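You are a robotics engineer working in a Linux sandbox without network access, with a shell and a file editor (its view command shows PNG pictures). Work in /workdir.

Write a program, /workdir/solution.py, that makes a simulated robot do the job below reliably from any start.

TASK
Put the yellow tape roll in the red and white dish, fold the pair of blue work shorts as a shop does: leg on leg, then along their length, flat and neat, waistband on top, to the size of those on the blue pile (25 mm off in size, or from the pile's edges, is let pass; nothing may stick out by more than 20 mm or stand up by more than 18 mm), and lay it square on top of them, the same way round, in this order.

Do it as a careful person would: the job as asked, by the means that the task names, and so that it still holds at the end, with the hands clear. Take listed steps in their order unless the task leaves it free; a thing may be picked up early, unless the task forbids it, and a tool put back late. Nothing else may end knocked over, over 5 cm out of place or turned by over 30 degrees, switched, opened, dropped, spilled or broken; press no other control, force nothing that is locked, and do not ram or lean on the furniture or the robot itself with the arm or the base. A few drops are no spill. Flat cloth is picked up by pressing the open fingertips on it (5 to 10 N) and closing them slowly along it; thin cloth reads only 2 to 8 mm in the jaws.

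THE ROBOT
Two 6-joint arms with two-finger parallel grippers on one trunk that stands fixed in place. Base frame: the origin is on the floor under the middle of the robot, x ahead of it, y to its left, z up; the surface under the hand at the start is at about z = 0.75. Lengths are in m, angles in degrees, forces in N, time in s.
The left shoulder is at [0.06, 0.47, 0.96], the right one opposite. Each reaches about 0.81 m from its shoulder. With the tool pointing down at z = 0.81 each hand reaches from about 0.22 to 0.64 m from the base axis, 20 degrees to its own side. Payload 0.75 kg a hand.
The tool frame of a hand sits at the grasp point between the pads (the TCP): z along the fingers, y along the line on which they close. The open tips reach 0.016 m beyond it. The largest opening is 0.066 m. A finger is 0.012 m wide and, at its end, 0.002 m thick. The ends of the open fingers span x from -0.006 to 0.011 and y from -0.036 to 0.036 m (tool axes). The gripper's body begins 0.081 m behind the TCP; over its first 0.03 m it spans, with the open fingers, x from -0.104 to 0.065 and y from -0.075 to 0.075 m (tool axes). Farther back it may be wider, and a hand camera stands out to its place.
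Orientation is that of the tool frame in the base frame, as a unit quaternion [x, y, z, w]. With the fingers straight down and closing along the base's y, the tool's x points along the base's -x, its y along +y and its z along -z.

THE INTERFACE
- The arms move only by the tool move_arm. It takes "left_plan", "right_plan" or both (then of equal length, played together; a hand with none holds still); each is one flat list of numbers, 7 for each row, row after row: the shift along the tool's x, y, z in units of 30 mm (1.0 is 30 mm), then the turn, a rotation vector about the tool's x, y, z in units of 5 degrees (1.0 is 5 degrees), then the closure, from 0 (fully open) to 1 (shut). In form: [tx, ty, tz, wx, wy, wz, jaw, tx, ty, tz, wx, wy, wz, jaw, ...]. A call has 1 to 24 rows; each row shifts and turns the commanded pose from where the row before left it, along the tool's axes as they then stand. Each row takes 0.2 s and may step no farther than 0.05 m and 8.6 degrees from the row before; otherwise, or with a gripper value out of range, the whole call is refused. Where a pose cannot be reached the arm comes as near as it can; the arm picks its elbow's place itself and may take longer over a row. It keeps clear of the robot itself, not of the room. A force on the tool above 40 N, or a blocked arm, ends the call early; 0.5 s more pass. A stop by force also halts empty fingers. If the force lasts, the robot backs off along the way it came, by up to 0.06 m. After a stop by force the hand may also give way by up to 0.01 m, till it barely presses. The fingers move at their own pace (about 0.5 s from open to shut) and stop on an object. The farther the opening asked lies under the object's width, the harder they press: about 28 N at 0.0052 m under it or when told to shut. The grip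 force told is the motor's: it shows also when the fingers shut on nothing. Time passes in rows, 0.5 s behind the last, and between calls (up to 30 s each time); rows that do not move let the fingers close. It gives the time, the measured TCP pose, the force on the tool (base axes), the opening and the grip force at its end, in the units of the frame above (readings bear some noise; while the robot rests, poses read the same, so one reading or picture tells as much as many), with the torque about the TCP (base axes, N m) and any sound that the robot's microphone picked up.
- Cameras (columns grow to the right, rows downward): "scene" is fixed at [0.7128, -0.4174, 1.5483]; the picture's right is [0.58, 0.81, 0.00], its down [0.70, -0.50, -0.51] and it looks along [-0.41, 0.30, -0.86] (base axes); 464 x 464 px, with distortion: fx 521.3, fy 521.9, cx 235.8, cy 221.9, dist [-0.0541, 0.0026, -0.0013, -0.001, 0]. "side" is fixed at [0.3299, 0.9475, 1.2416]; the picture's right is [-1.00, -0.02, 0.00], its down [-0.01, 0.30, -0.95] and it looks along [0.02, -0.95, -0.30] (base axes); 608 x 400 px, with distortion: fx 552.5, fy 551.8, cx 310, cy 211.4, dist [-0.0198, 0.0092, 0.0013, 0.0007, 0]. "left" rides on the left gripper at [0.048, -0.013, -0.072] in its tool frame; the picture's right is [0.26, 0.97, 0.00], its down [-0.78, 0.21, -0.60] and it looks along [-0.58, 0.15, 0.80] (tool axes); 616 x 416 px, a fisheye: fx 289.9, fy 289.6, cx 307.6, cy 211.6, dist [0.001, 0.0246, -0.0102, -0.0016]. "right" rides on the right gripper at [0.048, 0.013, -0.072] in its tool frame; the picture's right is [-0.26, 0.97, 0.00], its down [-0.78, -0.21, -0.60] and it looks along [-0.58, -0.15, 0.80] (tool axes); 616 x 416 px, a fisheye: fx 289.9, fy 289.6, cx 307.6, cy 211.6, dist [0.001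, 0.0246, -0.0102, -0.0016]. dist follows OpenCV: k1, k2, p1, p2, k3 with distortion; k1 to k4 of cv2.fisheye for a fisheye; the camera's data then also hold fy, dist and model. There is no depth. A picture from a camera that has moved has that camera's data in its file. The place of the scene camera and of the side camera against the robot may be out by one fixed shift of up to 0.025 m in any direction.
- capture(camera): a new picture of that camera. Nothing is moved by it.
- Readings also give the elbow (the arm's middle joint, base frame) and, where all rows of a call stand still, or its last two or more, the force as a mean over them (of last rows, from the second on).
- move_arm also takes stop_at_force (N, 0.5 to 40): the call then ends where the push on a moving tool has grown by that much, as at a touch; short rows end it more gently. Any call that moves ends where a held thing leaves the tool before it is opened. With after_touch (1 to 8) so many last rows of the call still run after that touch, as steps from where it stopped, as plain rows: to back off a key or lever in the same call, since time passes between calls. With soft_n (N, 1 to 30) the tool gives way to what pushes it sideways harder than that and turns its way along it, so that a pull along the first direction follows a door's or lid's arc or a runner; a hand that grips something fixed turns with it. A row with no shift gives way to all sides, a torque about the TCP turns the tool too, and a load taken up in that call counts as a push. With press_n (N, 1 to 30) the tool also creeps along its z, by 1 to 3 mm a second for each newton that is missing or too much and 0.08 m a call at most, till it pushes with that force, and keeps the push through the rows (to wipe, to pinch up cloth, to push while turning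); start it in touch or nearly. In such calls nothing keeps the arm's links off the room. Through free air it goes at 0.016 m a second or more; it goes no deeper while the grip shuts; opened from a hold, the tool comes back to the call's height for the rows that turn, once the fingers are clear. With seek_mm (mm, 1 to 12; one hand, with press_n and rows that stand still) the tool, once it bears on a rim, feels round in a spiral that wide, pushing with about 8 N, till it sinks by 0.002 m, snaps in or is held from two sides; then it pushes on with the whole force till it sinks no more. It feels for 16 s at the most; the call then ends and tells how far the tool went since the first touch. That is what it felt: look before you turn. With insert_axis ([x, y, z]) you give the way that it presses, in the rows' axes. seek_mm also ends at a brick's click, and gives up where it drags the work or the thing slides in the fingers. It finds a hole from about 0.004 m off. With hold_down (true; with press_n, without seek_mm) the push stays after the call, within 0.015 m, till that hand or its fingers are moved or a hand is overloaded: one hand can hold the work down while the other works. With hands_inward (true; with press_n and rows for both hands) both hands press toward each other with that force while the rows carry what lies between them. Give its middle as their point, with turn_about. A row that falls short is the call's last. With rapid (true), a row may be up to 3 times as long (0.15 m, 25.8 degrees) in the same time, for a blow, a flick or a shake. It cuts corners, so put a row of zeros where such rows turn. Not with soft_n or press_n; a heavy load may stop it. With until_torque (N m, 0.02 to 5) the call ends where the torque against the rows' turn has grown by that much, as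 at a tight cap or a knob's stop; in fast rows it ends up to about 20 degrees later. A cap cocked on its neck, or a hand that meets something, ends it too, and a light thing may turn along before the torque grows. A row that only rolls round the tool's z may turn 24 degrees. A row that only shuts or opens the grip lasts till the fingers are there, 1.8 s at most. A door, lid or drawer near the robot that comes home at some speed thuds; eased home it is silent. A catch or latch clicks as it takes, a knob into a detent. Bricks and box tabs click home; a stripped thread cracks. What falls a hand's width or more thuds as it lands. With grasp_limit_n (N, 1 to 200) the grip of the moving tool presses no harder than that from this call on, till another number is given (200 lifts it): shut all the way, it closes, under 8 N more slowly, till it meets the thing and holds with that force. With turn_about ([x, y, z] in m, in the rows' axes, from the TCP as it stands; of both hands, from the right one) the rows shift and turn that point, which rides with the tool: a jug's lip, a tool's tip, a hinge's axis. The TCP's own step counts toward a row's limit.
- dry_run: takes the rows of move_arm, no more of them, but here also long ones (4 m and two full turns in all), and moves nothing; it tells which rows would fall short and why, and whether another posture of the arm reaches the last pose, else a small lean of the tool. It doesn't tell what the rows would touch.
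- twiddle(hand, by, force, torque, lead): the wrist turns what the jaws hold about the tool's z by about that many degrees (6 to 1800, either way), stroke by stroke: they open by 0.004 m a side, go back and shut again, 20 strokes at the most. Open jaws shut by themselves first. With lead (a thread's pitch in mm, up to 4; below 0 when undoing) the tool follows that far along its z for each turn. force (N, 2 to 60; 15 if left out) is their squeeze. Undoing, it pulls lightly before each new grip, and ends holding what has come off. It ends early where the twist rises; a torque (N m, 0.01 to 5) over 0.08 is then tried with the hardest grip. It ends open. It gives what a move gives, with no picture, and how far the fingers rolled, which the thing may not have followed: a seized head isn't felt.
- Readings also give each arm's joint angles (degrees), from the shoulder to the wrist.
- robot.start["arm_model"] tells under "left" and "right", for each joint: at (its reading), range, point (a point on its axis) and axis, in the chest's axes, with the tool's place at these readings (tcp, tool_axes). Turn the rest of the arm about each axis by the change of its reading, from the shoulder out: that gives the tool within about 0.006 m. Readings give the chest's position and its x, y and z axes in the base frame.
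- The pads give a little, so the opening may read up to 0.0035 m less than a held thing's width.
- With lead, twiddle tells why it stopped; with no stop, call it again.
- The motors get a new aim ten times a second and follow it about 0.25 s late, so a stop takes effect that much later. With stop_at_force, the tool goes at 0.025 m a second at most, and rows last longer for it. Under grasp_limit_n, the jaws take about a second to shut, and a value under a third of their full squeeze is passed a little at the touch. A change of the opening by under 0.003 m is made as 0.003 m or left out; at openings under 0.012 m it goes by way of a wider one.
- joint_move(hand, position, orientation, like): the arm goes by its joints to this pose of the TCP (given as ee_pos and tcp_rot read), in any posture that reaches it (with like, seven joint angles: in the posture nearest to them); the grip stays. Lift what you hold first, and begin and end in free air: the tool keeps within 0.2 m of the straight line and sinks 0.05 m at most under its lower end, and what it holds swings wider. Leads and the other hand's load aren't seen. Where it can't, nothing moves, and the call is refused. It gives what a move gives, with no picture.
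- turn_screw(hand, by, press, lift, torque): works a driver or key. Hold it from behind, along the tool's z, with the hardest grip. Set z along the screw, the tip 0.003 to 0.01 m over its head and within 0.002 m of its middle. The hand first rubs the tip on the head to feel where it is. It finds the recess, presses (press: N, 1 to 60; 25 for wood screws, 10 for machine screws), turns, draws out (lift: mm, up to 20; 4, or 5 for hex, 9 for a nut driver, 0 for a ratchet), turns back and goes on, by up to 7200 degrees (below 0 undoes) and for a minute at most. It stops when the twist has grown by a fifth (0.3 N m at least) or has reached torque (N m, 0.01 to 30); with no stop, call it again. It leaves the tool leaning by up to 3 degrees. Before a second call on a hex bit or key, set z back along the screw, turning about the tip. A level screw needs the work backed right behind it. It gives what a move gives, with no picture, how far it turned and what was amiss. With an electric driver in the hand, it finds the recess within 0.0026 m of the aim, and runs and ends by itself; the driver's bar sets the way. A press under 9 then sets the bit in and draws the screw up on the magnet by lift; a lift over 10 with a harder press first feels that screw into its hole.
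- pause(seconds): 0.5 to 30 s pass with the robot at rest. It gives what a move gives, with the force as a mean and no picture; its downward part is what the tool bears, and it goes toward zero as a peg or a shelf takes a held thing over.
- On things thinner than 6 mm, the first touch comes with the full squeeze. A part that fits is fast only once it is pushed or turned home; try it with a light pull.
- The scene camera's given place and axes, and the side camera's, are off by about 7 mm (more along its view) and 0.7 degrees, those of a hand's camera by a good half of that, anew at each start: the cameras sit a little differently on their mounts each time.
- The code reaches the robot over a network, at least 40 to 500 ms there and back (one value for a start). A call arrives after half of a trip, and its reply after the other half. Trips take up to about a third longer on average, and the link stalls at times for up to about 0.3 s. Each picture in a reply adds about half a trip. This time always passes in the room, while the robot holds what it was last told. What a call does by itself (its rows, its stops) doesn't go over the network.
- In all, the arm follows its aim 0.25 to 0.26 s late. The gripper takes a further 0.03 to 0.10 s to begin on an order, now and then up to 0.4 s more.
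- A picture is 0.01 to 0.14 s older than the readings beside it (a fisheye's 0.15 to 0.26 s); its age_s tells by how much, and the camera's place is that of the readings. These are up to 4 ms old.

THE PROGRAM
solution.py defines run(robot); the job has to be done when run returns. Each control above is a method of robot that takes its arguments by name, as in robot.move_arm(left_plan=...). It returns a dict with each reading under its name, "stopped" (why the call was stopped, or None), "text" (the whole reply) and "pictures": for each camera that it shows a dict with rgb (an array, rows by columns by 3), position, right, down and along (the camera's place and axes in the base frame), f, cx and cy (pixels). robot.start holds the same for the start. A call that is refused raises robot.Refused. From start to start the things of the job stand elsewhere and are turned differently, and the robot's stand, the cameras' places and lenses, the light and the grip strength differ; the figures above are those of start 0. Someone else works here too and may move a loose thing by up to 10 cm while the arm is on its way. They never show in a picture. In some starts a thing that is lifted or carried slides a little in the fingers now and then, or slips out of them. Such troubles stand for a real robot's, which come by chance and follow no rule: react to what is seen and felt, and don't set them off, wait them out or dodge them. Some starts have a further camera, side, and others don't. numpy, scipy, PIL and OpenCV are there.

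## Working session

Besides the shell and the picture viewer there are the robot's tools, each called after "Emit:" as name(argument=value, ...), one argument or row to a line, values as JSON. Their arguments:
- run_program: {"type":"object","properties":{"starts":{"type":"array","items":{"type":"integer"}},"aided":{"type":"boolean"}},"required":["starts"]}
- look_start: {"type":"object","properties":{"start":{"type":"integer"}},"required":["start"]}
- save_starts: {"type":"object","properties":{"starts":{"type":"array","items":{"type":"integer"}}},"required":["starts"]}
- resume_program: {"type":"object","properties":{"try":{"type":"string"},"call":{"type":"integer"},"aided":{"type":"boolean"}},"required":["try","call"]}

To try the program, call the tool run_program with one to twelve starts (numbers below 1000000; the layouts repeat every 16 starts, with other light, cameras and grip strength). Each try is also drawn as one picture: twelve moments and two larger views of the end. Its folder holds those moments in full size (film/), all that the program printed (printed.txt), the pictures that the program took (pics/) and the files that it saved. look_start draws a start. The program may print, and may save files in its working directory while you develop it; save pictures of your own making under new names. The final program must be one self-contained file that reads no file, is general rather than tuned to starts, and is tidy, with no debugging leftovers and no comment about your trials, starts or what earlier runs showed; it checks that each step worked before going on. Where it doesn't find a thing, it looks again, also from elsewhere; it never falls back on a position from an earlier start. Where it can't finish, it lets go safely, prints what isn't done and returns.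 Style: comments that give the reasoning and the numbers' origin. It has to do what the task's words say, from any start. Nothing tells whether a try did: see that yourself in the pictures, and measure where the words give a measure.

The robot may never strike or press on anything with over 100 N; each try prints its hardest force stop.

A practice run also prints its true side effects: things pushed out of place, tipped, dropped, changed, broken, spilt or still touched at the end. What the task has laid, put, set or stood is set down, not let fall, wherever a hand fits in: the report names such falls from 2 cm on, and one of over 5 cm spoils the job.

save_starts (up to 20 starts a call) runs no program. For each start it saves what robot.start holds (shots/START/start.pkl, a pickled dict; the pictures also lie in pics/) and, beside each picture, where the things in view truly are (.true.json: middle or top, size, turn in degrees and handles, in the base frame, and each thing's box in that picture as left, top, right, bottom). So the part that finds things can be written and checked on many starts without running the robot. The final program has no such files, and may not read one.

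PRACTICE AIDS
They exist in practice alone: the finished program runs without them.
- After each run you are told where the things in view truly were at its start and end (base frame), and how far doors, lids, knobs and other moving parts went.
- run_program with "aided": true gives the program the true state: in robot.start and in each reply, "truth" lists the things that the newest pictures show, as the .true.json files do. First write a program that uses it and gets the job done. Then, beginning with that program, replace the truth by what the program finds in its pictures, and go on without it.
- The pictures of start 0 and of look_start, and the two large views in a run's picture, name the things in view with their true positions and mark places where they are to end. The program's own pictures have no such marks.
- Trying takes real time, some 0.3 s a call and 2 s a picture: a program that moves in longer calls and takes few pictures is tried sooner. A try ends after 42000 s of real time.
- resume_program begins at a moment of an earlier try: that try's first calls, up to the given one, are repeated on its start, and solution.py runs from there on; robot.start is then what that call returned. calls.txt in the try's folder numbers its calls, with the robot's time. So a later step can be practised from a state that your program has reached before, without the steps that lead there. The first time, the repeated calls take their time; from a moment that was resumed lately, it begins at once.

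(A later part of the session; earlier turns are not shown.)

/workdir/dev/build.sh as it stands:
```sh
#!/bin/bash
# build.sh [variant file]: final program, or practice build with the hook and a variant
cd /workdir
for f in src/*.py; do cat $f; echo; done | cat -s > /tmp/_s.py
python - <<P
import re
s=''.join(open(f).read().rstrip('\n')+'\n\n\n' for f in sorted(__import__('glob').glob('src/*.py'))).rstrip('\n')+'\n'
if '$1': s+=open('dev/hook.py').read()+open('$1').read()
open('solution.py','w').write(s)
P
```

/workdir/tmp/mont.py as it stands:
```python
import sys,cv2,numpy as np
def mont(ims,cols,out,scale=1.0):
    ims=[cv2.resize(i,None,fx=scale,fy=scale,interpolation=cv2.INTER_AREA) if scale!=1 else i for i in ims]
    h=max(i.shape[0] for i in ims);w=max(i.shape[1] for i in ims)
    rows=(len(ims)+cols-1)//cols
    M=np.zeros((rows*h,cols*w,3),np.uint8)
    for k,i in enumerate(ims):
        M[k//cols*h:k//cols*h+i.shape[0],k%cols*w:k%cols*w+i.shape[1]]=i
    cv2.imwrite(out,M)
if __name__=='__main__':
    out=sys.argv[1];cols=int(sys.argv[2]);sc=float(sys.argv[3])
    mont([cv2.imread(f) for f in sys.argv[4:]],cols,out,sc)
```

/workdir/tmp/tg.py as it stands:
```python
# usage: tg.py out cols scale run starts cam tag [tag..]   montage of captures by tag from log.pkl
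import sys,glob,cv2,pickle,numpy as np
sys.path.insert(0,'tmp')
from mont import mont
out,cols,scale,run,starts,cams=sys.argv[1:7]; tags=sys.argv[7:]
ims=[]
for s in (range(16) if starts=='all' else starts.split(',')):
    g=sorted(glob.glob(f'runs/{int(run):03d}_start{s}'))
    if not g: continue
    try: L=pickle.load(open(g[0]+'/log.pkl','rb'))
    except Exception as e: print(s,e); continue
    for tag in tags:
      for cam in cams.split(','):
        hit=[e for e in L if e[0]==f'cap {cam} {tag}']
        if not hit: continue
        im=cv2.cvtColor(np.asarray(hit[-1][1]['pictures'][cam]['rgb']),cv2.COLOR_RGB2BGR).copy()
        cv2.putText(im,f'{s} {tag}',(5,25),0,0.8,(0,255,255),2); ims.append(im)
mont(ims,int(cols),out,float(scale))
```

```bash
cd /workdir; for k in 5 10 13 14 15; do echo == $k; grep -E "fit|mounts|STOP|Trace|Error|_body:11(57|64|75)|touch:627|end " runs/015_start$k/dbg.txt | cut -c1-175; done; grep -h "leans" runs/015_start*/dbg.txt | cut -c1-2000 | grep -i -E "short|could not|near" | head
```

```text
== 5
    fit SHORTS guess [0.23 0.06] 0.0 -> [0.218 0.024] -0.6 seen 1.73 left w=[-4.5  1.1  5.4] dp=[0. 0. 0.] right w=[-2.8 -1.2 -1. ] dp=[-0. -0.  0.]
    fit SHORTS guess [0.218 0.024] -0.6 -> [0.218 0.024] -0.6 seen 1.21 scene w=[-0.2 -0.3 -0.4] dp=[ 2. -1.  0.]
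    fit PILE guess [0.201 0.676] 6.0 -> [0.208 0.679] 5.9 seen 0.72 left w=[-4.6  1.2  5.3] dp=[-0. -0.  1.]
    fit SHORTS guess [0.231 0.025] -6.0 -> [0.222 0.019] -0.9 seen 1.86 left w=[-2.1  3.8  4.9] dp=[-1.  1. -1.] right w=[-2.5 -2.1 -2.2] dp=[ 1. -1.  0.]
    fit SHORTS guess [0.222 0.019] -0.9 -> [0.222 0.019] -0.9 seen 1.22 scene w=[-0.3 -0.4 -0.4] dp=[ 5. -3.  1.]
mounts {'left': [[1.3, 1.0, -4.0], [0.9, 0.5, -4.0], [0.7, 0.2, -4.7]], 'right': [[-7.5, 0.9, 1.9], [-8.3, 1.4, 2.6], [-9.0, 1.1, 0.5]]}
    fit WAIST_CORNER guess [0.694 0.217] -0.9 -> [0.697 0.214] -2.1 seen 0.24 left w=[-3.2  2.8  4.7] dp=[-0.  0.  0.]
 36 t=41.8(120) touch:627 grip L n=4 p=[0.671 0.347 0.779] d=[-3  1 -6] F=[-12   2  12] w=0.0658 g=0 press_n=3 insert_axis=[0.   0.67 0.74] 
 37 t=43.3(124) touch:627 grip L n=4 p=[0.671 0.347 0.779] d=[-3  1  0] F=[-2  0  8] w=0.0657 g=0 press_n=3 insert_axis=[0.   0.67 0.74] 
 38 t=45.5(129) _body:1157 move L n=7 p=[0.675 0.294 0.78 ] d=[-4  9 -5] F=[-14   5   5] w=0.0660 g=0 press_n=3 insert_axis=[0.   0.67 0.74] 
end [0.678 0.3   0.785]
 43 t=54.0(147) _body:1164 move L n=6 p=[0.289 0.068 0.838] d=[4 3 2] F=[0 1 3] w=0.0658 g=0  
 43 t=54.0(147) _body:1164 move R n=6 p=[ 0.461 -0.058  0.827] d=[ 0 -6 -9] F=[-15 -14   1] w=0.0655 g=0  
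 56 t=71.5(189) _body:1175 move L n=9 p=[0.314 0.262 0.827] d=[-4  1 -3] F=[-1  2 -6] w=0.0658 g=0  
 56 t=71.5(189) _body:1175 move R n=9 p=[ 0.366 -0.059  1.072] d=[-4  1 -8] F=[-1  0 -6] w=0.0655 g=0  
    fit PILE guess [0.201 0.676] 6.0 -> [0.205 0.681] 5.9 seen 0.72 left w=[-4.6  1.6  5.3] dp=[-0. -0.  0.]
    fit PILE guess [0.205 0.681] 5.9 -> [0.205 0.68 ] 5.9 seen 0.73 right w=[-1.4 -2.  -1.7] dp=[-0.  1.  1.]
 64 t=82.3(217) touch:627 grip L n=4 p=[0.234 0.625 0.806] d=[ 3  2 -4] F=[2 1 5] w=0.0658 g=0 press_n=4 
 65 t=83.9(220) touch:627 grip L n=4 p=[0.234 0.625 0.802] d=[ 3  2 -4] F=[1 2 5] w=0.0658 g=0 press_n=4 
 66 t=85.4(224) touch:627 grip L n=4 p=[0.234 0.625 0.799] d=[ 4  2 -3] F=[1 1 6] w=0.0658 g=0 press_n=4 
== 10
    fit SHORTS guess [0.212 0.045] -18.0 -> [0.225 0.022] -0.8 seen 1.85 left w=[-0.7 -4.4  3.6] dp=[ 0. -1.  1.] right w=[ 4.1  2.1 -1.8] dp=[-0.  2. -0.]
    fit SHORTS guess [0.225 0.022] -0.8 -> [0.225 0.022] -0.8 seen 1.59 scene w=[-0.2  0.2  0.2] dp=[ 8. -9.  8.]
    fit PILE guess [0.33  0.702] -6.0 -> [0.328 0.679] -0.4 seen 0.94 left w=[-0.7 -4.3  3.6] dp=[0. 0. 1.]
    fit SHORTS guess [0.23 0.03] 0.0 -> [0.228 0.024] -0.4 seen 1.92 left w=[-3.1 -2.2  3.4] dp=[ 0. -2. -2.] right w=[ 3.4  2.4 -1.5] dp=[-0.  2. -3.]
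    fit SHORTS guess [0.228 0.024] -0.4 -> [0.228 0.024] -0.4 seen 1.58 scene w=[-0.   0.3  0.3] dp=[11. -7.  9.]
mounts {'left': [[3.8, -0.6, -4.8], [2.6, -1.7, -4.5], [4.3, -2.3, -5.0]], 'right': [[3.9, 5.9, 1.3], [3.6, 5.1, 0.9], [3.2, 5.4, -0.1]]}
    fit WAIST_CORNER guess [0.705 0.211] -0.4 -> [0.705 0.207] -2.4 seen 0.24 left w=[-2.6 -2.8  3.3] dp=[0. 0. 0.]
 35 t=34.6(106) touch:627 grip L n=4 p=[0.674 0.347 0.782] d=[ 0  1 -2] F=[-4  2 11] w=0.0659 g=0 press_n=3 insert_axis=[0.   0.67 0.74] 
 36 t=36.0(109) touch:627 grip L n=4 p=[0.674 0.348 0.782] d=[0 2 0] F=[-1  1  9] w=0.0656 g=0 press_n=3 insert_axis=[0.   0.67 0.74] 
 37 t=38.0(114) _body:1157 move L n=7 p=[0.676 0.292 0.781] d=[-3  7 -3] F=[-17   3   6] w=0.0659 g=0 press_n=3 insert_axis=[0.   0.67 0.74] 
end [0.678 0.3   0.785]
 42 t=46.2(132) _body:1164 move L n=6 p=[0.291 0.067 0.84 ] d=[5 1 4] F=[ 1 -3  4] w=0.0659 g=0  
 42 t=46.2(132) _body:1164 move R n=6 p=[ 0.461 -0.059  0.83 ] d=[ 1 -6 -7] F=[-15 -14  -1] w=0.0659 g=0  
 55 t=62.5(171) _body:1175 move L n=8 p=[0.394 0.24  0.83 ] d=[0 2 0] F=[11 -6 -3] w=0.0659 g=0  
 55 t=62.5(171) _body:1175 move R n=8 p=[ 0.366 -0.057  1.075] d=[-4  3 -5] F=[ 0 -1 -6] w=0.0659 g=0  
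    fit PILE guess [0.33  0.702] -6.0 -> [0.323 0.681] 0.2 seen 0.93 left w=[-0.7 -3.7  3.5] dp=[ 0.  0. -0.]
    fit PILE guess [0.323 0.681] 0.2 -> [0.323 0.681] 0.3 seen 1.00 right w=[ 2.8  2.5 -0.6] dp=[-1. -0. -0.]
 64 t=73.1(199) touch:627 grip L n=4 p=[0.346 0.623 0.804] d=[ 4  3 -6] F=[3 2 5] w=0.0659 g=0 press_n=4 
 65 t=74.5(203) touch:627 grip L n=4 p=[0.346 0.623 0.798] d=[ 4  2 -6] F=[2 1 8] w=0.0659 g=0 press_n=4 
 66 t=75.9(207) touch:627 grip L n=4 p=[0.346 0.623 0.797] d=[ 4  3 -1] F=[1 1 8] w=0.0659 g=0 press_n=4 
== 13
    fit SHORTS guess [0.23 0.03] 0.0 -> [0.23  0.024] -1.3 seen 1.71 left w=[-0.7 -0.6 -0. ] dp=[-0. -2.  1.] right w=[ 3.6 -0.  -1.8] dp=[ 0.  2. -0.]
    fit SHORTS guess [0.23  0.024] -1.3 -> [0.23  0.024] -1.3 seen 1.33 scene w=[ 0.1 -0.2 -0.9] dp=[ 3. 24.  6.]
    fit PILE guess [0.25 0.69] 0.0 -> [0.243 0.681] 2.7 seen 0.74 left w=[-0.8 -0.5 -0. ] dp=[0. 0. 4.]
 21 t=18.8(62) set_tape_down:746 move R n=1 p=[ 0.333 -0.411  0.782] d=[1 0 3] F=[-1  0  0] w=0.0136 g=33 stop_at_force=10 STOP stopped in row 1 (right hand): the force on the
    fit SHORTS guess [0.23 0.03] 0.0 -> [0.227 0.013] -0.4 seen 1.82 left w=[-0.7 -0.6 -0. ] dp=[0. 2. 1.] right w=[ 3.   0.6 -1.3] dp=[-0. -2. -0.]
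    fit SHORTS guess [0.227 0.013] -0.4 -> [0.227 0.013] -0.5 seen 0.63 scene w=[-0.1 -0.  -0.7] dp=[ 3. 23.  8.]
mounts {'left': [[-6.6, -0.5, 5.3], [-7.6, 0.1, 5.0], [-7.0, 0.4, 4.8]], 'right': [[2.9, -6.0, 4.0], [3.1, -4.8, 3.8], [3.2, -4.9, 3.5]]}
    fit WAIST_CORNER guess [0.705 0.215] -0.4 -> [0.705 0.215] 0.6 seen 0.23 left w=[-1.  -0.5 -0. ] dp=[-0. -0.  0.]
 35 t=32.7(101) touch:627 grip L n=4 p=[0.673 0.347 0.785] d=[-1  1  0] F=[-9  2 11] w=0.0658 g=0 press_n=3 insert_axis=[0.   0.67 0.74] 
 36 t=34.7(105) _body:1157 move L n=7 p=[0.676 0.292 0.785] d=[-3  7  0] F=[-14   4   6] w=0.0660 g=0 press_n=3 insert_axis=[0.   0.67 0.74] 
end [0.678 0.3   0.785]
 41 t=42.4(122) _body:1164 move L n=6 p=[0.289 0.066 0.845] d=[4 1 8] F=[ 1 -2  3] w=0.0656 g=0  
 41 t=42.4(122) _body:1164 move R n=6 p=[ 0.461 -0.055  0.833] d=[ 0 -3 -3] F=[-16 -15  -1] w=0.0656 g=0  
 54 t=58.4(161) _body:1175 move L n=9 p=[0.395 0.24  0.83 ] d=[0 1 0] F=[ 8 -6 -3] w=0.0656 g=0  
 54 t=58.4(161) _body:1175 move R n=9 p=[ 0.366 -0.058  1.078] d=[-4  2 -2] F=[ 0 -1 -6] w=0.0656 g=0  
    fit PILE guess [0.231 0.676] 6.0 -> [0.236 0.684] 4.1 seen 0.74 left w=[-0.7 -0.4 -0. ] dp=[-0. -0. -2.]
    fit PILE guess [0.236 0.684] 4.1 -> [0.237 0.683] 4.1 seen 0.80 right w=[ 3.7  0.7 -0.2] dp=[-1.  0.  1.]
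 62 t=67.8(187) touch:627 grip L n=4 p=[0.261 0.627 0.807] d=[ 1  1 -3] F=[2 1 6] w=0.0656 g=0 press_n=4 
 63 t=69.2(190) touch:627 grip L n=4 p=[0.26  0.626 0.801] d=[ 1  1 -5] F=[1 0 5] w=0.0656 g=0 press_n=4 
 64 t=70.5(193) touch:627 grip L n=4 p=[0.261 0.627 0.797] d=[ 1  1 -4] F=[-2  2 23] w=0.0656 g=0 press_n=4 
== 14
    fit SHORTS guess [ 0.201 -0.055] 6.0 -> [0.228 0.022] -1.0 seen 1.72 left w=[-4.2  2.1  1.5] dp=[-0. -2.  1.] right w=[ 7.9  1.3 -1. ] dp=[-0.  2.  0.]
    fit SHORTS guess [0.228 0.022] -1.0 -> [0.228 0.022] -1.0 seen 1.24 scene w=[-0.7  0.3 -0.4] dp=[ -5. -15.   4.]
    fit PILE guess [0.34 0.69] 0.0 -> [0.337 0.683] 4.9 seen 0.90 left w=[-4.3  1.9  1.4] dp=[0. 0. 2.]
 21 t=21.7(70) set_tape_down:746 move R n=1 p=[ 0.311 -0.394  0.782] d=[1 1 2] F=[0 0 0] w=0.0129 g=33 stop_at_force=10 STOP stopped in row 1 (right hand): the force on the to
    fit SHORTS guess [0.26 0.03] 0.0 -> [0.231 0.015] -0.2 seen 1.84 left w=[-0.6  3.6  1.8] dp=[ 1.  2. -2.] right w=[ 6.5  2.9 -0.1] dp=[-1. -2. -1.]
    fit SHORTS guess [0.231 0.015] -0.2 -> [0.231 0.015] -0.2 seen 1.24 scene w=[-0.8  0.4 -0.1] dp=[ -1. -18.   1.]
mounts {'left': [[6.3, 3.2, -0.5], [6.1, 2.9, -0.7], [7.2, 3.1, -1.0]], 'right': [[-4.5, -2.3, 4.8], [-4.0, -2.3, 4.8], [-4.5, -2.6, 4.1]]}
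    fit WAIST_CORNER guess [0.7   0.211] -0.2 -> [0.697 0.212] -0.6 seen 0.24 left w=[-2.   3.   1.5] dp=[ 0. -0.  0.]
 34 t=35.7(110) touch:627 grip L n=4 p=[0.673 0.344 0.78 ] d=[-1 -2 -4] F=[-11   2  12] w=0.0657 g=0 press_n=3 insert_axis=[0.   0.67 0.74] 
 35 t=37.7(114) _body:1157 move L n=7 p=[0.677 0.293 0.782] d=[-2  8 -3] F=[-18   7   9] w=0.0660 g=0 press_n=3 insert_axis=[0.   0.67 0.74] 
end [0.678 0.3   0.785]
 40 t=45.5(131) _body:1164 move L n=6 p=[0.292 0.066 0.848] d=[ 6  0 12] F=[ 1 -1  3] w=0.0660 g=0  
 40 t=45.5(131) _body:1164 move R n=6 p=[ 0.458 -0.056  0.828] d=[-2 -3 -8] F=[-16 -16  -1] w=0.0657 g=0  
 53 t=61.6(169) _body:1175 move L n=9 p=[0.314 0.264 0.828] d=[-4  3 -2] F=[-1  1 -9] w=0.0660 g=0  
 53 t=61.6(169) _body:1175 move R n=9 p=[ 0.366 -0.059  1.071] d=[ -4   1 -10] F=[-2 -2 -8] w=0.0657 g=0  
    fit PILE guess [0.334 0.66 ] 12.0 -> [0.332 0.685] 5.6 seen 0.88 left w=[-4.2  2.8  1.5] dp=[ 0. -0. -1.]
    fit PILE guess [0.332 0.685] 5.6 -> [0.333 0.686] 5.7 seen 0.76 right w=[6.4 3.2 1.9] dp=[-2. -0. -0.]
 61 t=71.3(196) touch:627 grip L n=4 p=[0.357 0.628 0.803] d=[ 0  1 -7] F=[2 1 5] w=0.0660 g=0 press_n=4 
 62 t=72.7(200) touch:627 grip L n=4 p=[0.357 0.629 0.798] d=[ 1  1 -5] F=[0 0 9] w=0.0660 g=0 press_n=4 
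 63 t=74.1(204) touch:627 grip L n=4 p=[0.357 0.629 0.797] d=[ 1  1 -1] F=[ 0 -1  6] w=0.0660 g=0 press_n=4 
== 15
    fit SHORTS guess [0.265 0.021] -12.0 -> [0.221 0.019] -0.4 seen 1.95 left w=[ 0.9  1.9 -0.2] dp=[-0.  1.  0.] right w=[-3.  -2.6 -3. ] dp=[ 0. -1. -0.]
    fit SHORTS guess [0.221 0.019] -0.4 -> [0.221 0.019] -0.4 seen 1.57 scene w=[0.  0.5 0.3] dp=[ -3. -10.   8.]
    fit PILE guess [0.291 0.676] 6.0 -> [0.291 0.665] 4.8 seen 0.88 left w=[ 0.8  1.7 -0.2] dp=[0. 0. 2.]
    fit SHORTS guess [0.2 0. ] 0.0 -> [0.218 0.013] 0.2 seen 1.72 left w=[ 2.   0.8 -0.1] dp=[-0. -1. -2.] right w=[-2.4 -2.8 -3.1] dp=[ 0.  1. -1.]
    fit SHORTS guess [0.218 0.013] 0.2 -> [0.218 0.013] 0.1 seen 1.58 scene w=[0.1 0.7 0.6] dp=[ -4. -12.   8.]
mounts {'left': [[-4.5, -1.9, 2.2], [-5.2, -2.4, 2.6], [-3.0, -2.5, 1.9]], 'right': [[2.2, 1.4, -0.7], [2.6, 0.9, -0.6], [1.7, 1.0, -1.8]]}
    fit WAIST_CORNER guess [0.701 0.22 ] 0.2 -> [0.705 0.219] 0.2 seen 0.24 left w=[ 1.2  1.1 -0.1] dp=[-0.  0.  0.]
 34 t=43.6(122) touch:627 grip L n=4 p=[0.674 0.344 0.788] d=[ 0 -2  4] F=[-14   1   8] w=0.0659 g=0 press_n=3 insert_axis=[0.   0.67 0.74] 
 35 t=45.8(127) _body:1157 move L n=7 p=[0.68  0.292 0.789] d=[1 7 4] F=[-15   7   8] w=0.0659 g=0 press_n=3 insert_axis=[0.   0.67 0.74] 
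end [0.678 0.3   0.785]
 40 t=55.0(148) _body:1164 move L n=6 p=[0.29  0.067 0.844] d=[4 1 8] F=[ 2 -1  4] w=0.0659 g=0  
 40 t=55.0(148) _body:1164 move R n=6 p=[ 0.461 -0.054  0.829] d=[ 0 -2 -7] F=[-17 -15   0] w=0.0656 g=0  
 53 t=75.4(194) _body:1175 move L n=10 p=[0.456 0.281 0.831] d=[0 3 1] F=[10 -5 -4] w=0.0659 g=0  
 53 t=75.4(194) _body:1175 move R n=10 p=[ 0.366 -0.055  1.079] d=[-4  5 -1] F=[-1  0 -6] w=0.0656 g=0  
    fit PILE guess [0.291 0.676] 6.0 -> [0.292 0.666] 4.7 seen 0.89 left w=[ 0.9  1.6 -0.2] dp=[-0.  0.  1.]
    fit PILE guess [0.292 0.666] 4.7 -> [0.292 0.665] 4.7 seen 0.83 right w=[-1.3 -2.8 -3.3] dp=[0. 1. 1.]
 60 t=86.1(222) touch:627 grip L n=4 p=[0.318 0.606 0.803] d=[ 2 -2 -7] F=[1 0 5] w=0.0659 g=0 press_n=4 
 61 t=87.8(226) touch:627 grip L n=4 p=[0.318 0.606 0.797] d=[ 3 -1 -5] F=[0 0 7] w=0.0659 g=0 press_n=4 
 62 t=89.4(231) touch:627 grip L n=4 p=[0.318 0.607 0.797] d=[ 2 -1  0] F=[-1  1  8] w=0.0659 g=0 press_n=4 
```

```bash
cd /workdir; python tmp/tg.py tmp/a.png 4 0.8 15 0,5,10,14 scene,right gap laid watch
```

```text
(no output)
```

View /workdir/tmp/a.png

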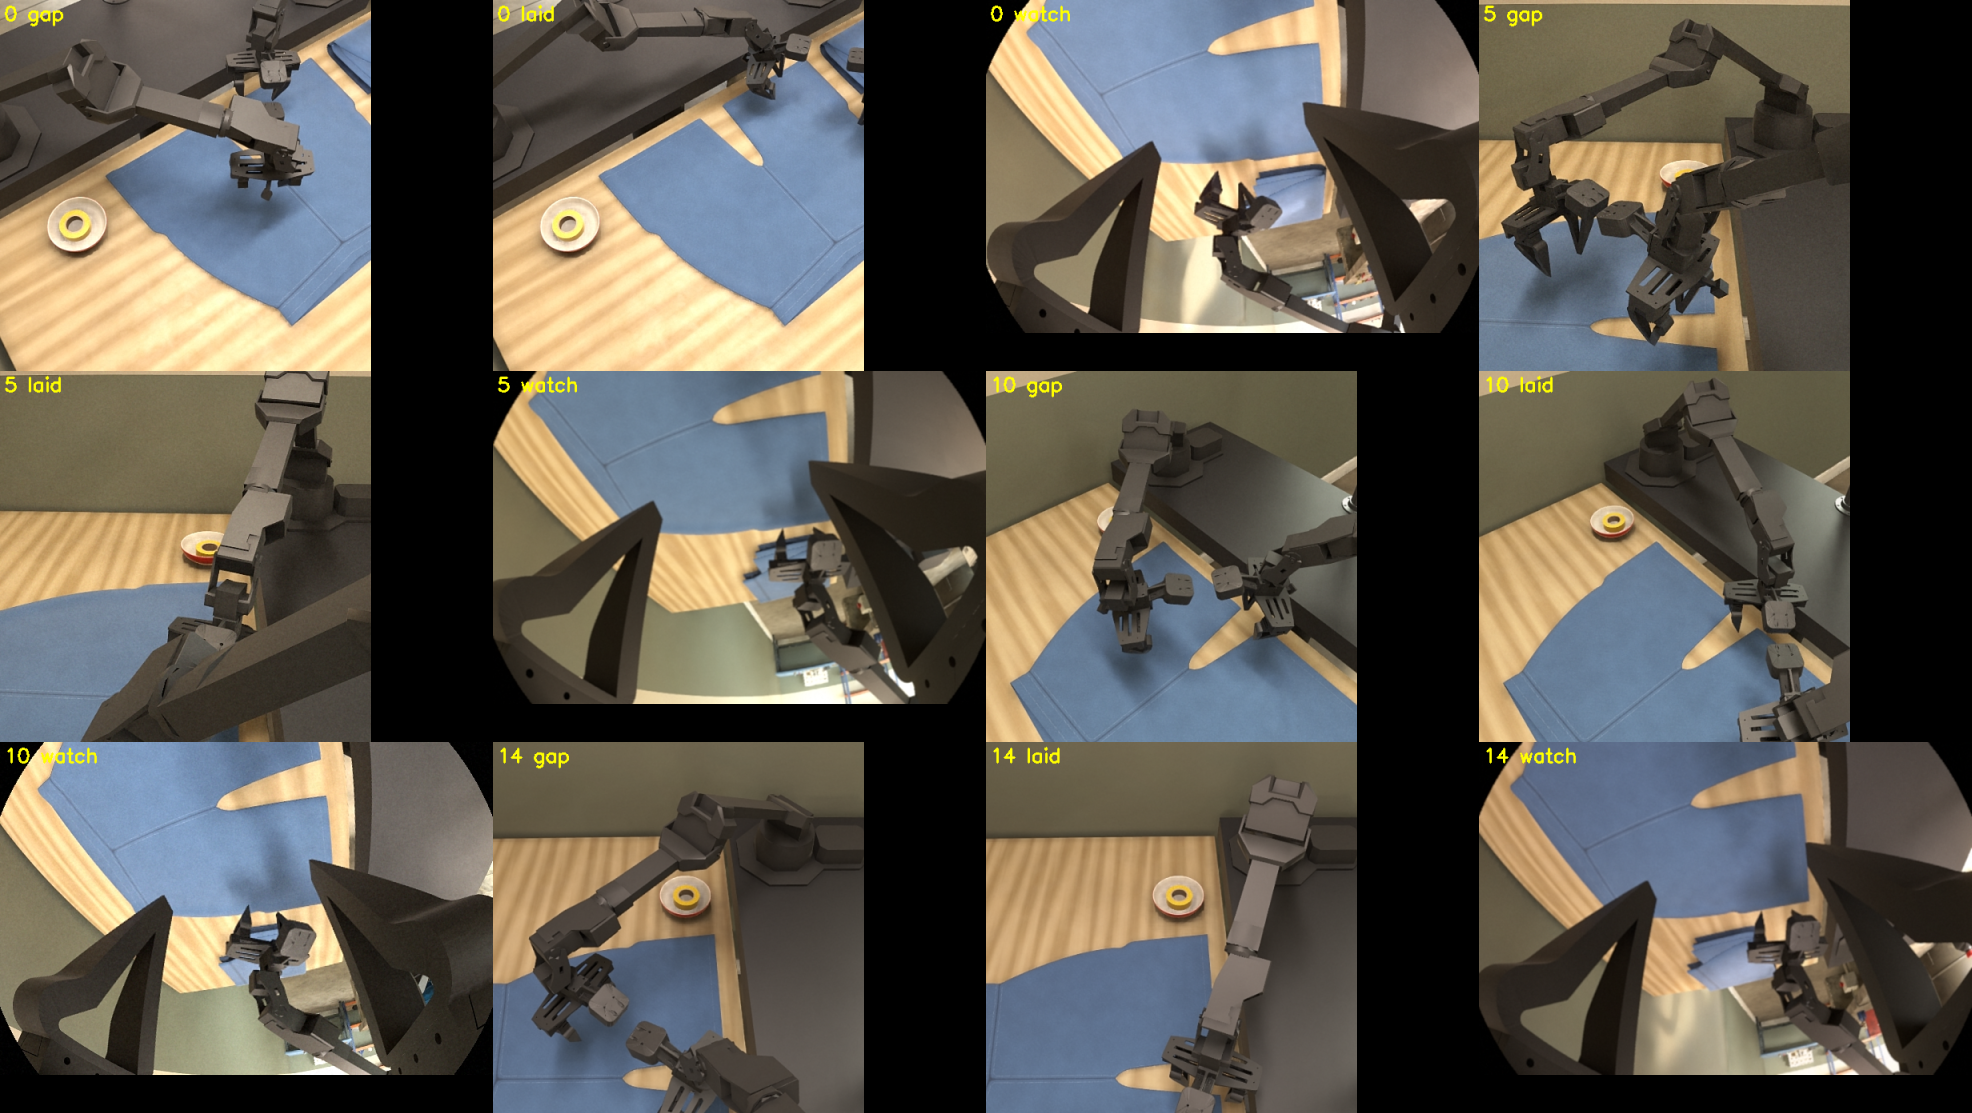

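```bash
cd /workdir; dev/build.sh dev/g2.py; python dev/mock.py 0 1 2 3 4 5 9 10 11
```

```text
0 146s; 1 146s; 2 146s; 3 147s; 4 147s; 5 147s; 9 149s; 10 148s; 11 147s; 
draw_round:877 right reach starts [0, 1, 2, 3, 4, 5, 9, 10, 11] e.g. 0.602
approach:633 hands starts [0, 1, 2, 3, 4, 5, 9, 10, 11] e.g. 0.045
touch:623 hands starts [0, 1, 2, 3, 4, 5, 9, 10, 11] e.g. 0.04
touch:624 hands starts [0, 1, 2, 3, 4, 5, 9, 10, 11] e.g. 0.044
touch:627 hands starts [0, 1, 2, 3, 4, 5, 9, 10, 11] e.g. 0.044
pinch_fold:964 hands starts [0, 1, 2, 3, 4, 5, 9, 10, 11] e.g. 0.044
fold_along_length:982 hands starts [0, 1, 2, 3, 4, 5, 9, 10, 11] e.g. 0.047
fold_along_length:982 right reach starts [0, 1, 2, 3, 4, 5, 9, 10, 11] e.g. 0.6
fold_along_length:984 hands starts [0, 1, 2, 3, 4, 5, 9, 10, 11] e.g. 0.049
fold_along_length:987 hands starts [1, 2, 4, 5, 10, 11] e.g. 0.044
fold_along_length:988 hands starts [1, 2, 4, 5, 10, 11] e.g. 0.042
```

Emit:
run_program(
  starts=[0,1,2,3,4,5,6,7,8,9,10,11],
  aided=true,
)

```text
start 0: the program ran to its end; ended at 194 s after 148 calls; force stops 1, the hardest at 40 N; side effects: none; picture: runs/016_start0/film.png
truly, at the start (base frame, m): yellow tape roll middle [0.468, -0.373, 0.759], turned -129.0 degrees; pocket dish top [0.302, -0.403, 0.758], turned -93.0 degrees; pair of blue work shorts middle [0.461, 0.02, 0.753], its own corners (two of the hem, then the upper outer ends) [[0.223, 0.337, 0.756], [0.223, -0.297, 0.756], [0.703, -0.178, 0.757], [0.702, 0.214, 0.761]], the middle of its top edge [0.703, 0.02, 0.752], 100% lying open; red and white dish middle [0.302, -0.403, 0.767], turned -93.0 degrees
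truly, at the end (base frame, m): yellow tape roll middle [0.298, -0.404, 0.767], turned -127.0 degrees; pocket dish top [0.302, -0.403, 0.758], turned -93.0 degrees; pair of blue work shorts middle [0.385, 0.644, 0.75], its own corners (two of the hem, then the upper outer ends) [[0.511, 0.645, 0.752], [0.454, 0.409, 0.785], [0.535, 0.55, 0.785], [0.484, 0.761, 0.588]], the middle of its top edge [0.511, 0.721, 0.764], 36% lying open; folded pair of blue work shorts middle [0.358, 0.531, 0.774], turned -88.0 degrees; folded pair of blue work shorts middle [0.352, 0.524, 0.758], turned -91.0 degrees

start 1: the program ran to its end; ended at 184 s after 147 calls; force stops 1, the hardest at 47 N; side effects: none; picture: runs/016_start1/film.png
truly, at the start (base frame, m): yellow tape roll middle [0.492, -0.317, 0.759], turned -62.0 degrees; pocket dish top [0.304, -0.387, 0.758], turned -103.0 degrees; pair of blue work shorts middle [0.461, 0.02, 0.753], its own corners (two of the hem, then the upper outer ends) [[0.223, 0.337, 0.756], [0.223, -0.297, 0.756], [0.703, -0.178, 0.757], [0.702, 0.215, 0.761]], the middle of its top edge [0.703, 0.02, 0.752], 100% lying open; red and white dish middle [0.304, -0.387, 0.767], turned -103.0 degrees
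truly, at the end (base frame, m): yellow tape roll middle [0.301, -0.392, 0.767], turned -56.0 degrees; pocket dish top [0.304, -0.387, 0.758], turned -103.0 degrees; pair of blue work shorts middle [0.433, 0.051, 0.765], its own corners (two of the hem, then the upper outer ends) [[0.37, 0.058, 0.751], [0.316, -0.048, 0.751], [0.422, -0.145, 0.753], [0.647, 0.011, 0.762]], the middle of its top edge [0.574, -0.018, 0.752], 37% lying open; folded pair of blue work shorts middle [0.389, 0.516, 0.774], turned -90.0 degrees; folded pair of blue work shorts middle [0.383, 0.51, 0.758], turned -93.0 degrees

start 2: the program ran to its end; ended at 208 s after 169 calls; force stops 0; side effects: none; picture: runs/016_start2/film.png
truly, at the start (base frame, m): yellow tape roll middle [0.426, -0.334, 0.759], turned -81.0 degrees; pocket dish top [0.293, -0.393, 0.758], turned -81.0 degrees; pair of blue work shorts middle [0.461, 0.02, 0.753], its own corners (two of the hem, then the upper outer ends) [[0.223, 0.337, 0.756], [0.223, -0.297, 0.756], [0.703, -0.178, 0.757], [0.702, 0.214, 0.761]], the middle of its top edge [0.703, 0.02, 0.752], 100% lying open; red and white dish middle [0.293, -0.393, 0.767], turned -81.0 degrees
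truly, at the end (base frame, m): yellow tape roll middle [0.286, -0.394, 0.767], turned -82.0 degrees; pocket dish top [0.293, -0.393, 0.758], turned -81.0 degrees; pair of blue work shorts middle [0.436, 0.479, 0.778], its own corners (two of the hem, then the upper outer ends) [[0.418, 0.722, 0.757], [0.459, 0.319, 0.751], [0.557, 0.253, 0.752], [0.635, 0.584, 0.751]], the middle of its top edge [0.607, 0.439, 0.752], 52% lying open; folded pair of blue work shorts middle [0.371, 0.514, 0.774], turned -85.0 degrees; folded pair of blue work shorts middle [0.367, 0.507, 0.758], turned -88.0 degrees

start 3: the program ran to its end; ended at 133 s after 92 calls; force stops 0; side effects: none; picture: runs/016_start3/film.png
truly, at the start (base frame, m): yellow tape roll middle [0.533, -0.314, 0.759], turned -88.0 degrees; pocket dish top [0.308, -0.374, 0.758], turned -96.0 degrees; pair of blue work shorts middle [0.461, 0.02, 0.753], its own corners (two of the hem, then the upper outer ends) [[0.223, 0.337, 0.756], [0.223, -0.297, 0.756], [0.703, -0.178, 0.757], [0.702, 0.214, 0.761]], the middle of its top edge [0.703, 0.02, 0.752], 100% lying open; red and white dish middle [0.308, -0.374, 0.767], turned -96.0 degrees
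truly, at the end (base frame, m): yellow tape roll middle [0.303, -0.372, 0.767], turned -84.0 degrees; pocket dish top [0.308, -0.374, 0.758], turned -96.0 degrees; pair of blue work shorts middle [0.395, 0.065, 0.76], its own corners (two of the hem, then the upper outer ends) [[0.163, 0.15, 0.69], [0.445, -0.304, 0.752], [0.582, 0.164, 0.754], [0.533, 0.161, 0.785]], the middle of its top edge [0.4, 0.231, 0.757], 60% lying open; red and white dish middle [0.308, -0.374, 0.767], turned -96.0 degrees
~~~^^^^^^^^^^^^^^
  File "solution.py", line 938, in fold_leg_on_leg
    return find_strip(arms, shorts), pile
           ~~~~~~~~~~^^^^^^^^^^^^^^
  File "solution.py", line 925, in find_strip
    raise Failed('the legs do not lie on each other')
<run_path>.Failed: the legs do not lie on each other

start 4: the program ran to its end; ended at 168 s after 136 calls; force stops 1, the hardest at 40 N; side effects: none; picture: runs/016_start4/film.png
truly, at the start (base frame, m): yellow tape roll middle [0.529, -0.353, 0.759], turned -111.0 degrees; pocket dish top [0.298, -0.395, 0.758], turned -80.0 degrees; pair of blue work shorts middle [0.461, 0.02, 0.753], its own corners (two of the hem, then the upper outer ends) [[0.223, 0.337, 0.756], [0.223, -0.297, 0.756], [0.703, -0.178, 0.757], [0.702, 0.215, 0.761]], the middle of its top edge [0.703, 0.02, 0.752], 100% lying open; red and white dish middle [0.298, -0.395, 0.767], turned -80.0 degrees
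truly, at the end (base frame, m): yellow tape roll middle [0.294, -0.393, 0.767], turned -109.0 degrees; pocket dish top [0.298, -0.395, 0.758], turned -80.0 degrees; pair of blue work shorts middle [0.39, 0.56, 0.79], its own corners (two of the hem, then the upper outer ends) [[0.465, 0.393, 0.78], [0.481, 0.39, 0.784], [0.56, 0.556, 0.753], [0.546, 0.552, 0.808]], the middle of its top edge [0.512, 0.721, 0.777], 32% lying open; folded pair of blue work shorts middle [0.381, 0.524, 0.774], turned -88.0 degrees; folded pair of blue work shorts middle [0.381, 0.515, 0.758], turned -91.0 degrees

start 5: the program ran to its end; ended at 186 s after 135 calls; force stops 1, the hardest at 40 N; side effects: none; picture: runs/016_start5/film.png
truly, at the start (base frame, m): yellow tape roll middle [0.545, -0.309, 0.759], turned -59.0 degrees; pocket dish top [0.271, -0.401, 0.758], turned -105.0 degrees; pair of blue work shorts middle [0.461, 0.02, 0.753], its own corners (two of the hem, then the upper outer ends) [[0.223, 0.337, 0.756], [0.223, -0.297, 0.756], [0.703, -0.178, 0.757], [0.702, 0.215, 0.761]], the middle of its top edge [0.703, 0.02, 0.752], 100% lying open; red and white dish middle [0.271, -0.401, 0.767], turned -105.0 degrees
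truly, at the end (base frame, m): yellow tape roll middle [0.268, -0.4, 0.767], turned -53.0 degrees; pair of blue work shorts middle [0.461, 0.009, 0.768], its own corners (two of the hem, then the upper outer ends) [[0.347, -0.021, 0.774], [0.572, -0.127, 0.755], [0.672, 0.05, 0.757], [0.5, 0.131, 0.751]], the middle of its top edge [0.48, 0.09, 0.752], 28% lying open; folded pair of blue work shorts middle [0.364, 0.53, 0.774], turned -84.0 degrees; folded pair of blue work shorts middle [0.359, 0.523, 0.758], turned -86.0 degrees

start 6: the program ran to its end; ended at 180 s after 151 calls; force stops 0; side effects: none; picture: runs/016_start6/film.png
truly, at the start (base frame, m): yellow tape roll middle [0.515, -0.305, 0.759], turned -96.0 degrees; pocket dish top [0.28, -0.403, 0.758], turned -98.0 degrees; pair of blue work shorts middle [0.461, 0.02, 0.753], its own corners (two of the hem, then the upper outer ends) [[0.223, 0.337, 0.756], [0.223, -0.297, 0.756], [0.703, -0.178, 0.757], [0.702, 0.215, 0.761]], the middle of its top edge [0.703, 0.02, 0.752], 100% lying open; red and white dish middle [0.28, -0.403, 0.767], turned -98.0 degrees
truly, at the end (base frame, m): yellow tape roll middle [0.276, -0.408, 0.767], turned -92.0 degrees; pair of blue work shorts middle [0.395, 0.604, 0.788], its own corners (two of the hem, then the upper outer ends) [[0.404, 0.434, 0.786], [0.53, 0.53, 0.785], [0.539, 0.541, 0.781], [0.58, 0.701, 0.766]], the middle of its top edge [0.515, 0.724, 0.746], 30% lying open; folded pair of blue work shorts middle [0.373, 0.54, 0.774], turned -90.0 degrees; folded pair of blue work shorts middle [0.367, 0.533, 0.758], turned -92.0 degrees

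start 7: the program ran to its end; ended at 166 s after 138 calls; force stops 0; side effects: none; picture: runs/016_start7/film.png
truly, at the start (base frame, m): yellow tape roll middle [0.46, -0.39, 0.759], turned -86.0 degrees; pocket dish top [0.28, -0.411, 0.758], turned -102.0 degrees; pair of blue work shorts middle [0.461, 0.02, 0.753], its own corners (two of the hem, then the upper outer ends) [[0.223, 0.337, 0.756], [0.223, -0.297, 0.756], [0.703, -0.178, 0.757], [0.702, 0.214, 0.761]], the middle of its top edge [0.703, 0.02, 0.752], 100% lying open; red and white dish middle [0.28, -0.411, 0.767], turned -102.0 degrees
truly, at the end (base frame, m): yellow tape roll middle [0.273, -0.414, 0.767], turned -84.0 degrees; pocket dish top [0.28, -0.411, 0.758], turned -102.0 degrees; pair of blue work shorts middle [0.382, -0.002, 0.77], its own corners (two of the hem, then the upper outer ends) [[0.318, -0.035, 0.763], [0.311, -0.066, 0.753], [0.396, -0.164, 0.754], [0.393, -0.147, 0.768]], the middle of its top edge [0.567, -0.075, 0.763], 25% lying open; folded pair of blue work shorts middle [0.353, 0.547, 0.774], turned -89.0 degrees; folded pair of blue work shorts middle [0.347, 0.541, 0.758], turned -92.0 degrees

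start 8: the program ran to its end; ended at 204 s after 157 calls; force stops 0; side effects: none; picture: runs/016_start8/film.png
truly, at the start (base frame, m): yellow tape roll middle [0.447, -0.381, 0.759], turned -121.0 degrees; pocket dish top [0.267, -0.413, 0.758], turned -102.0 degrees; pair of blue work shorts middle [0.461, 0.02, 0.753], its own corners (two of the hem, then the upper outer ends) [[0.223, 0.337, 0.756], [0.223, -0.297, 0.756], [0.703, -0.178, 0.757], [0.702, 0.215, 0.761]], the middle of its top edge [0.703, 0.02, 0.752], 100% lying open; red and white dish middle [0.267, -0.413, 0.767], turned -102.0 degrees
truly, at the end (base frame, m): yellow tape roll middle [0.266, -0.417, 0.767], turned -117.0 degrees; pocket dish top [0.267, -0.413, 0.758], turned -102.0 degrees; pair of blue work shorts middle [0.486, 0.582, 0.785], its own corners (two of the hem, then the upper outer ends) [[0.562, 0.513, 0.751], [0.499, 0.382, 0.783], [0.581, 0.443, 0.761], [0.657, 0.567, 0.755]], the middle of its top edge [0.591, 0.575, 0.763], 39% lying open; folded pair of blue work shorts middle [0.421, 0.521, 0.774], turned -91.0 degrees; folded pair of blue work shorts middle [0.415, 0.515, 0.758], turned -94.0 degrees

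start 9: the program ran to its end; ended at 162 s after 139 calls; force stops 0; side effects: none; picture: runs/016_start9/film.png
truly, at the start (base frame, m): yellow tape roll middle [0.459, -0.309, 0.759], turned -74.0 degrees; pocket dish top [0.3, -0.409, 0.758], turned -96.0 degrees; pair of blue work shorts middle [0.461, 0.02, 0.753], its own corners (two of the hem, then the upper outer ends) [[0.223, 0.337, 0.756], [0.223, -0.297, 0.756], [0.703, -0.178, 0.757], [0.702, 0.215, 0.761]], the middle of its top edge [0.703, 0.02, 0.752], 100% lying open; red and white dish middle [0.3, -0.409, 0.767], turned -96.0 degrees
truly, at the end (base frame, m): yellow tape roll middle [0.295, -0.411, 0.767], turned -73.0 degrees; pocket dish top [0.3, -0.409, 0.758], turned -96.0 degrees; pair of blue work shorts middle [0.307, 0.577, 0.788], its own corners (two of the hem, then the upper outer ends) [[0.367, 0.415, 0.784], [0.385, 0.417, 0.785], [0.478, 0.528, 0.787], [0.455, 0.534, 0.811]], the middle of its top edge [0.458, 0.707, 0.799], 31% lying open; folded pair of blue work shorts middle [0.362, 0.539, 0.774], turned -89.0 degrees; folded pair of blue work shorts middle [0.356, 0.532, 0.758], turned -92.0 degrees

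start 10: the program ran to its end; ended at 202 s after 160 calls; force stops 0; side effects: none; picture: runs/016_start10/film.png
truly, at the start (base frame, m): yellow tape roll middle [0.472, -0.365, 0.759], turned -118.0 degrees; pocket dish top [0.277, -0.418, 0.758], turned -84.0 degrees; pair of blue work shorts middle [0.461, 0.02, 0.753], its own corners (two of the hem, then the upper outer ends) [[0.223, 0.337, 0.756], [0.223, -0.297, 0.756], [0.703, -0.178, 0.757], [0.702, 0.215, 0.761]], the middle of its top edge [0.703, 0.02, 0.752], 100% lying open; red and white dish middle [0.277, -0.418, 0.767], turned -84.0 degrees
truly, at the end (base frame, m): yellow tape roll middle [0.273, -0.424, 0.767], turned -113.0 degrees; pocket dish top [0.277, -0.418, 0.758], turned -84.0 degrees; pair of blue work shorts middle [0.383, -0.004, 0.773], its own corners (two of the hem, then the upper outer ends) [[0.316, 0.014, 0.751], [0.342, -0.056, 0.754], [0.351, -0.149, 0.753], [0.508, 0.049, 0.752]], the middle of its top edge [0.535, -0.074, 0.752], 24% lying open; folded pair of blue work shorts middle [0.463, 0.52, 0.774], turned -90.0 degrees; folded pair of blue work shorts middle [0.457, 0.513, 0.758], turned -92.0 degrees

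start 11: the program ran to its end; ended at 161 s after 131 calls; force stops 0; side effects: none; picture: runs/016_start11/film.png
truly, at the start (base frame, m): yellow tape roll middle [0.499, -0.321, 0.759], turned -73.0 degrees; pocket dish top [0.301, -0.389, 0.758], turned -126.0 degrees; pair of blue work shorts middle [0.461, 0.02, 0.753], its own corners (two of the hem, then the upper outer ends) [[0.223, 0.337, 0.756], [0.223, -0.297, 0.756], [0.703, -0.178, 0.757], [0.702, 0.214, 0.761]], the middle of its top edge [0.703, 0.02, 0.752], 100% lying open; red and white dish middle [0.301, -0.389, 0.767], turned -126.0 degrees
truly, at the end (base frame, m): yellow tape roll middle [0.297, -0.392, 0.767], turned -67.0 degrees; pocket dish top [0.301, -0.389, 0.758], turned -126.0 degrees; pair of blue work shorts middle [0.447, 0.588, 0.789], its own corners (two of the hem, then the upper outer ends) [[0.511, 0.41, 0.785], [0.527, 0.422, 0.788], [0.624, 0.566, 0.785], [0.603, 0.566, 0.81]], the middle of its top edge [0.585, 0.735, 0.763], 32% lying open; folded pair of blue work shorts middle [0.454, 0.536, 0.774], turned -94.0 degrees; folded pair of blue work shorts middle [0.448, 0.53, 0.758], turned -96.0 degrees
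```

```bash
cd /workdir; python tmp/tg.py tmp/a.png 4 0.75 16 all left end;  python tmp/tg.py tmp/b.png 4 0.9 16 all scene released
```

```text
(no output)
```

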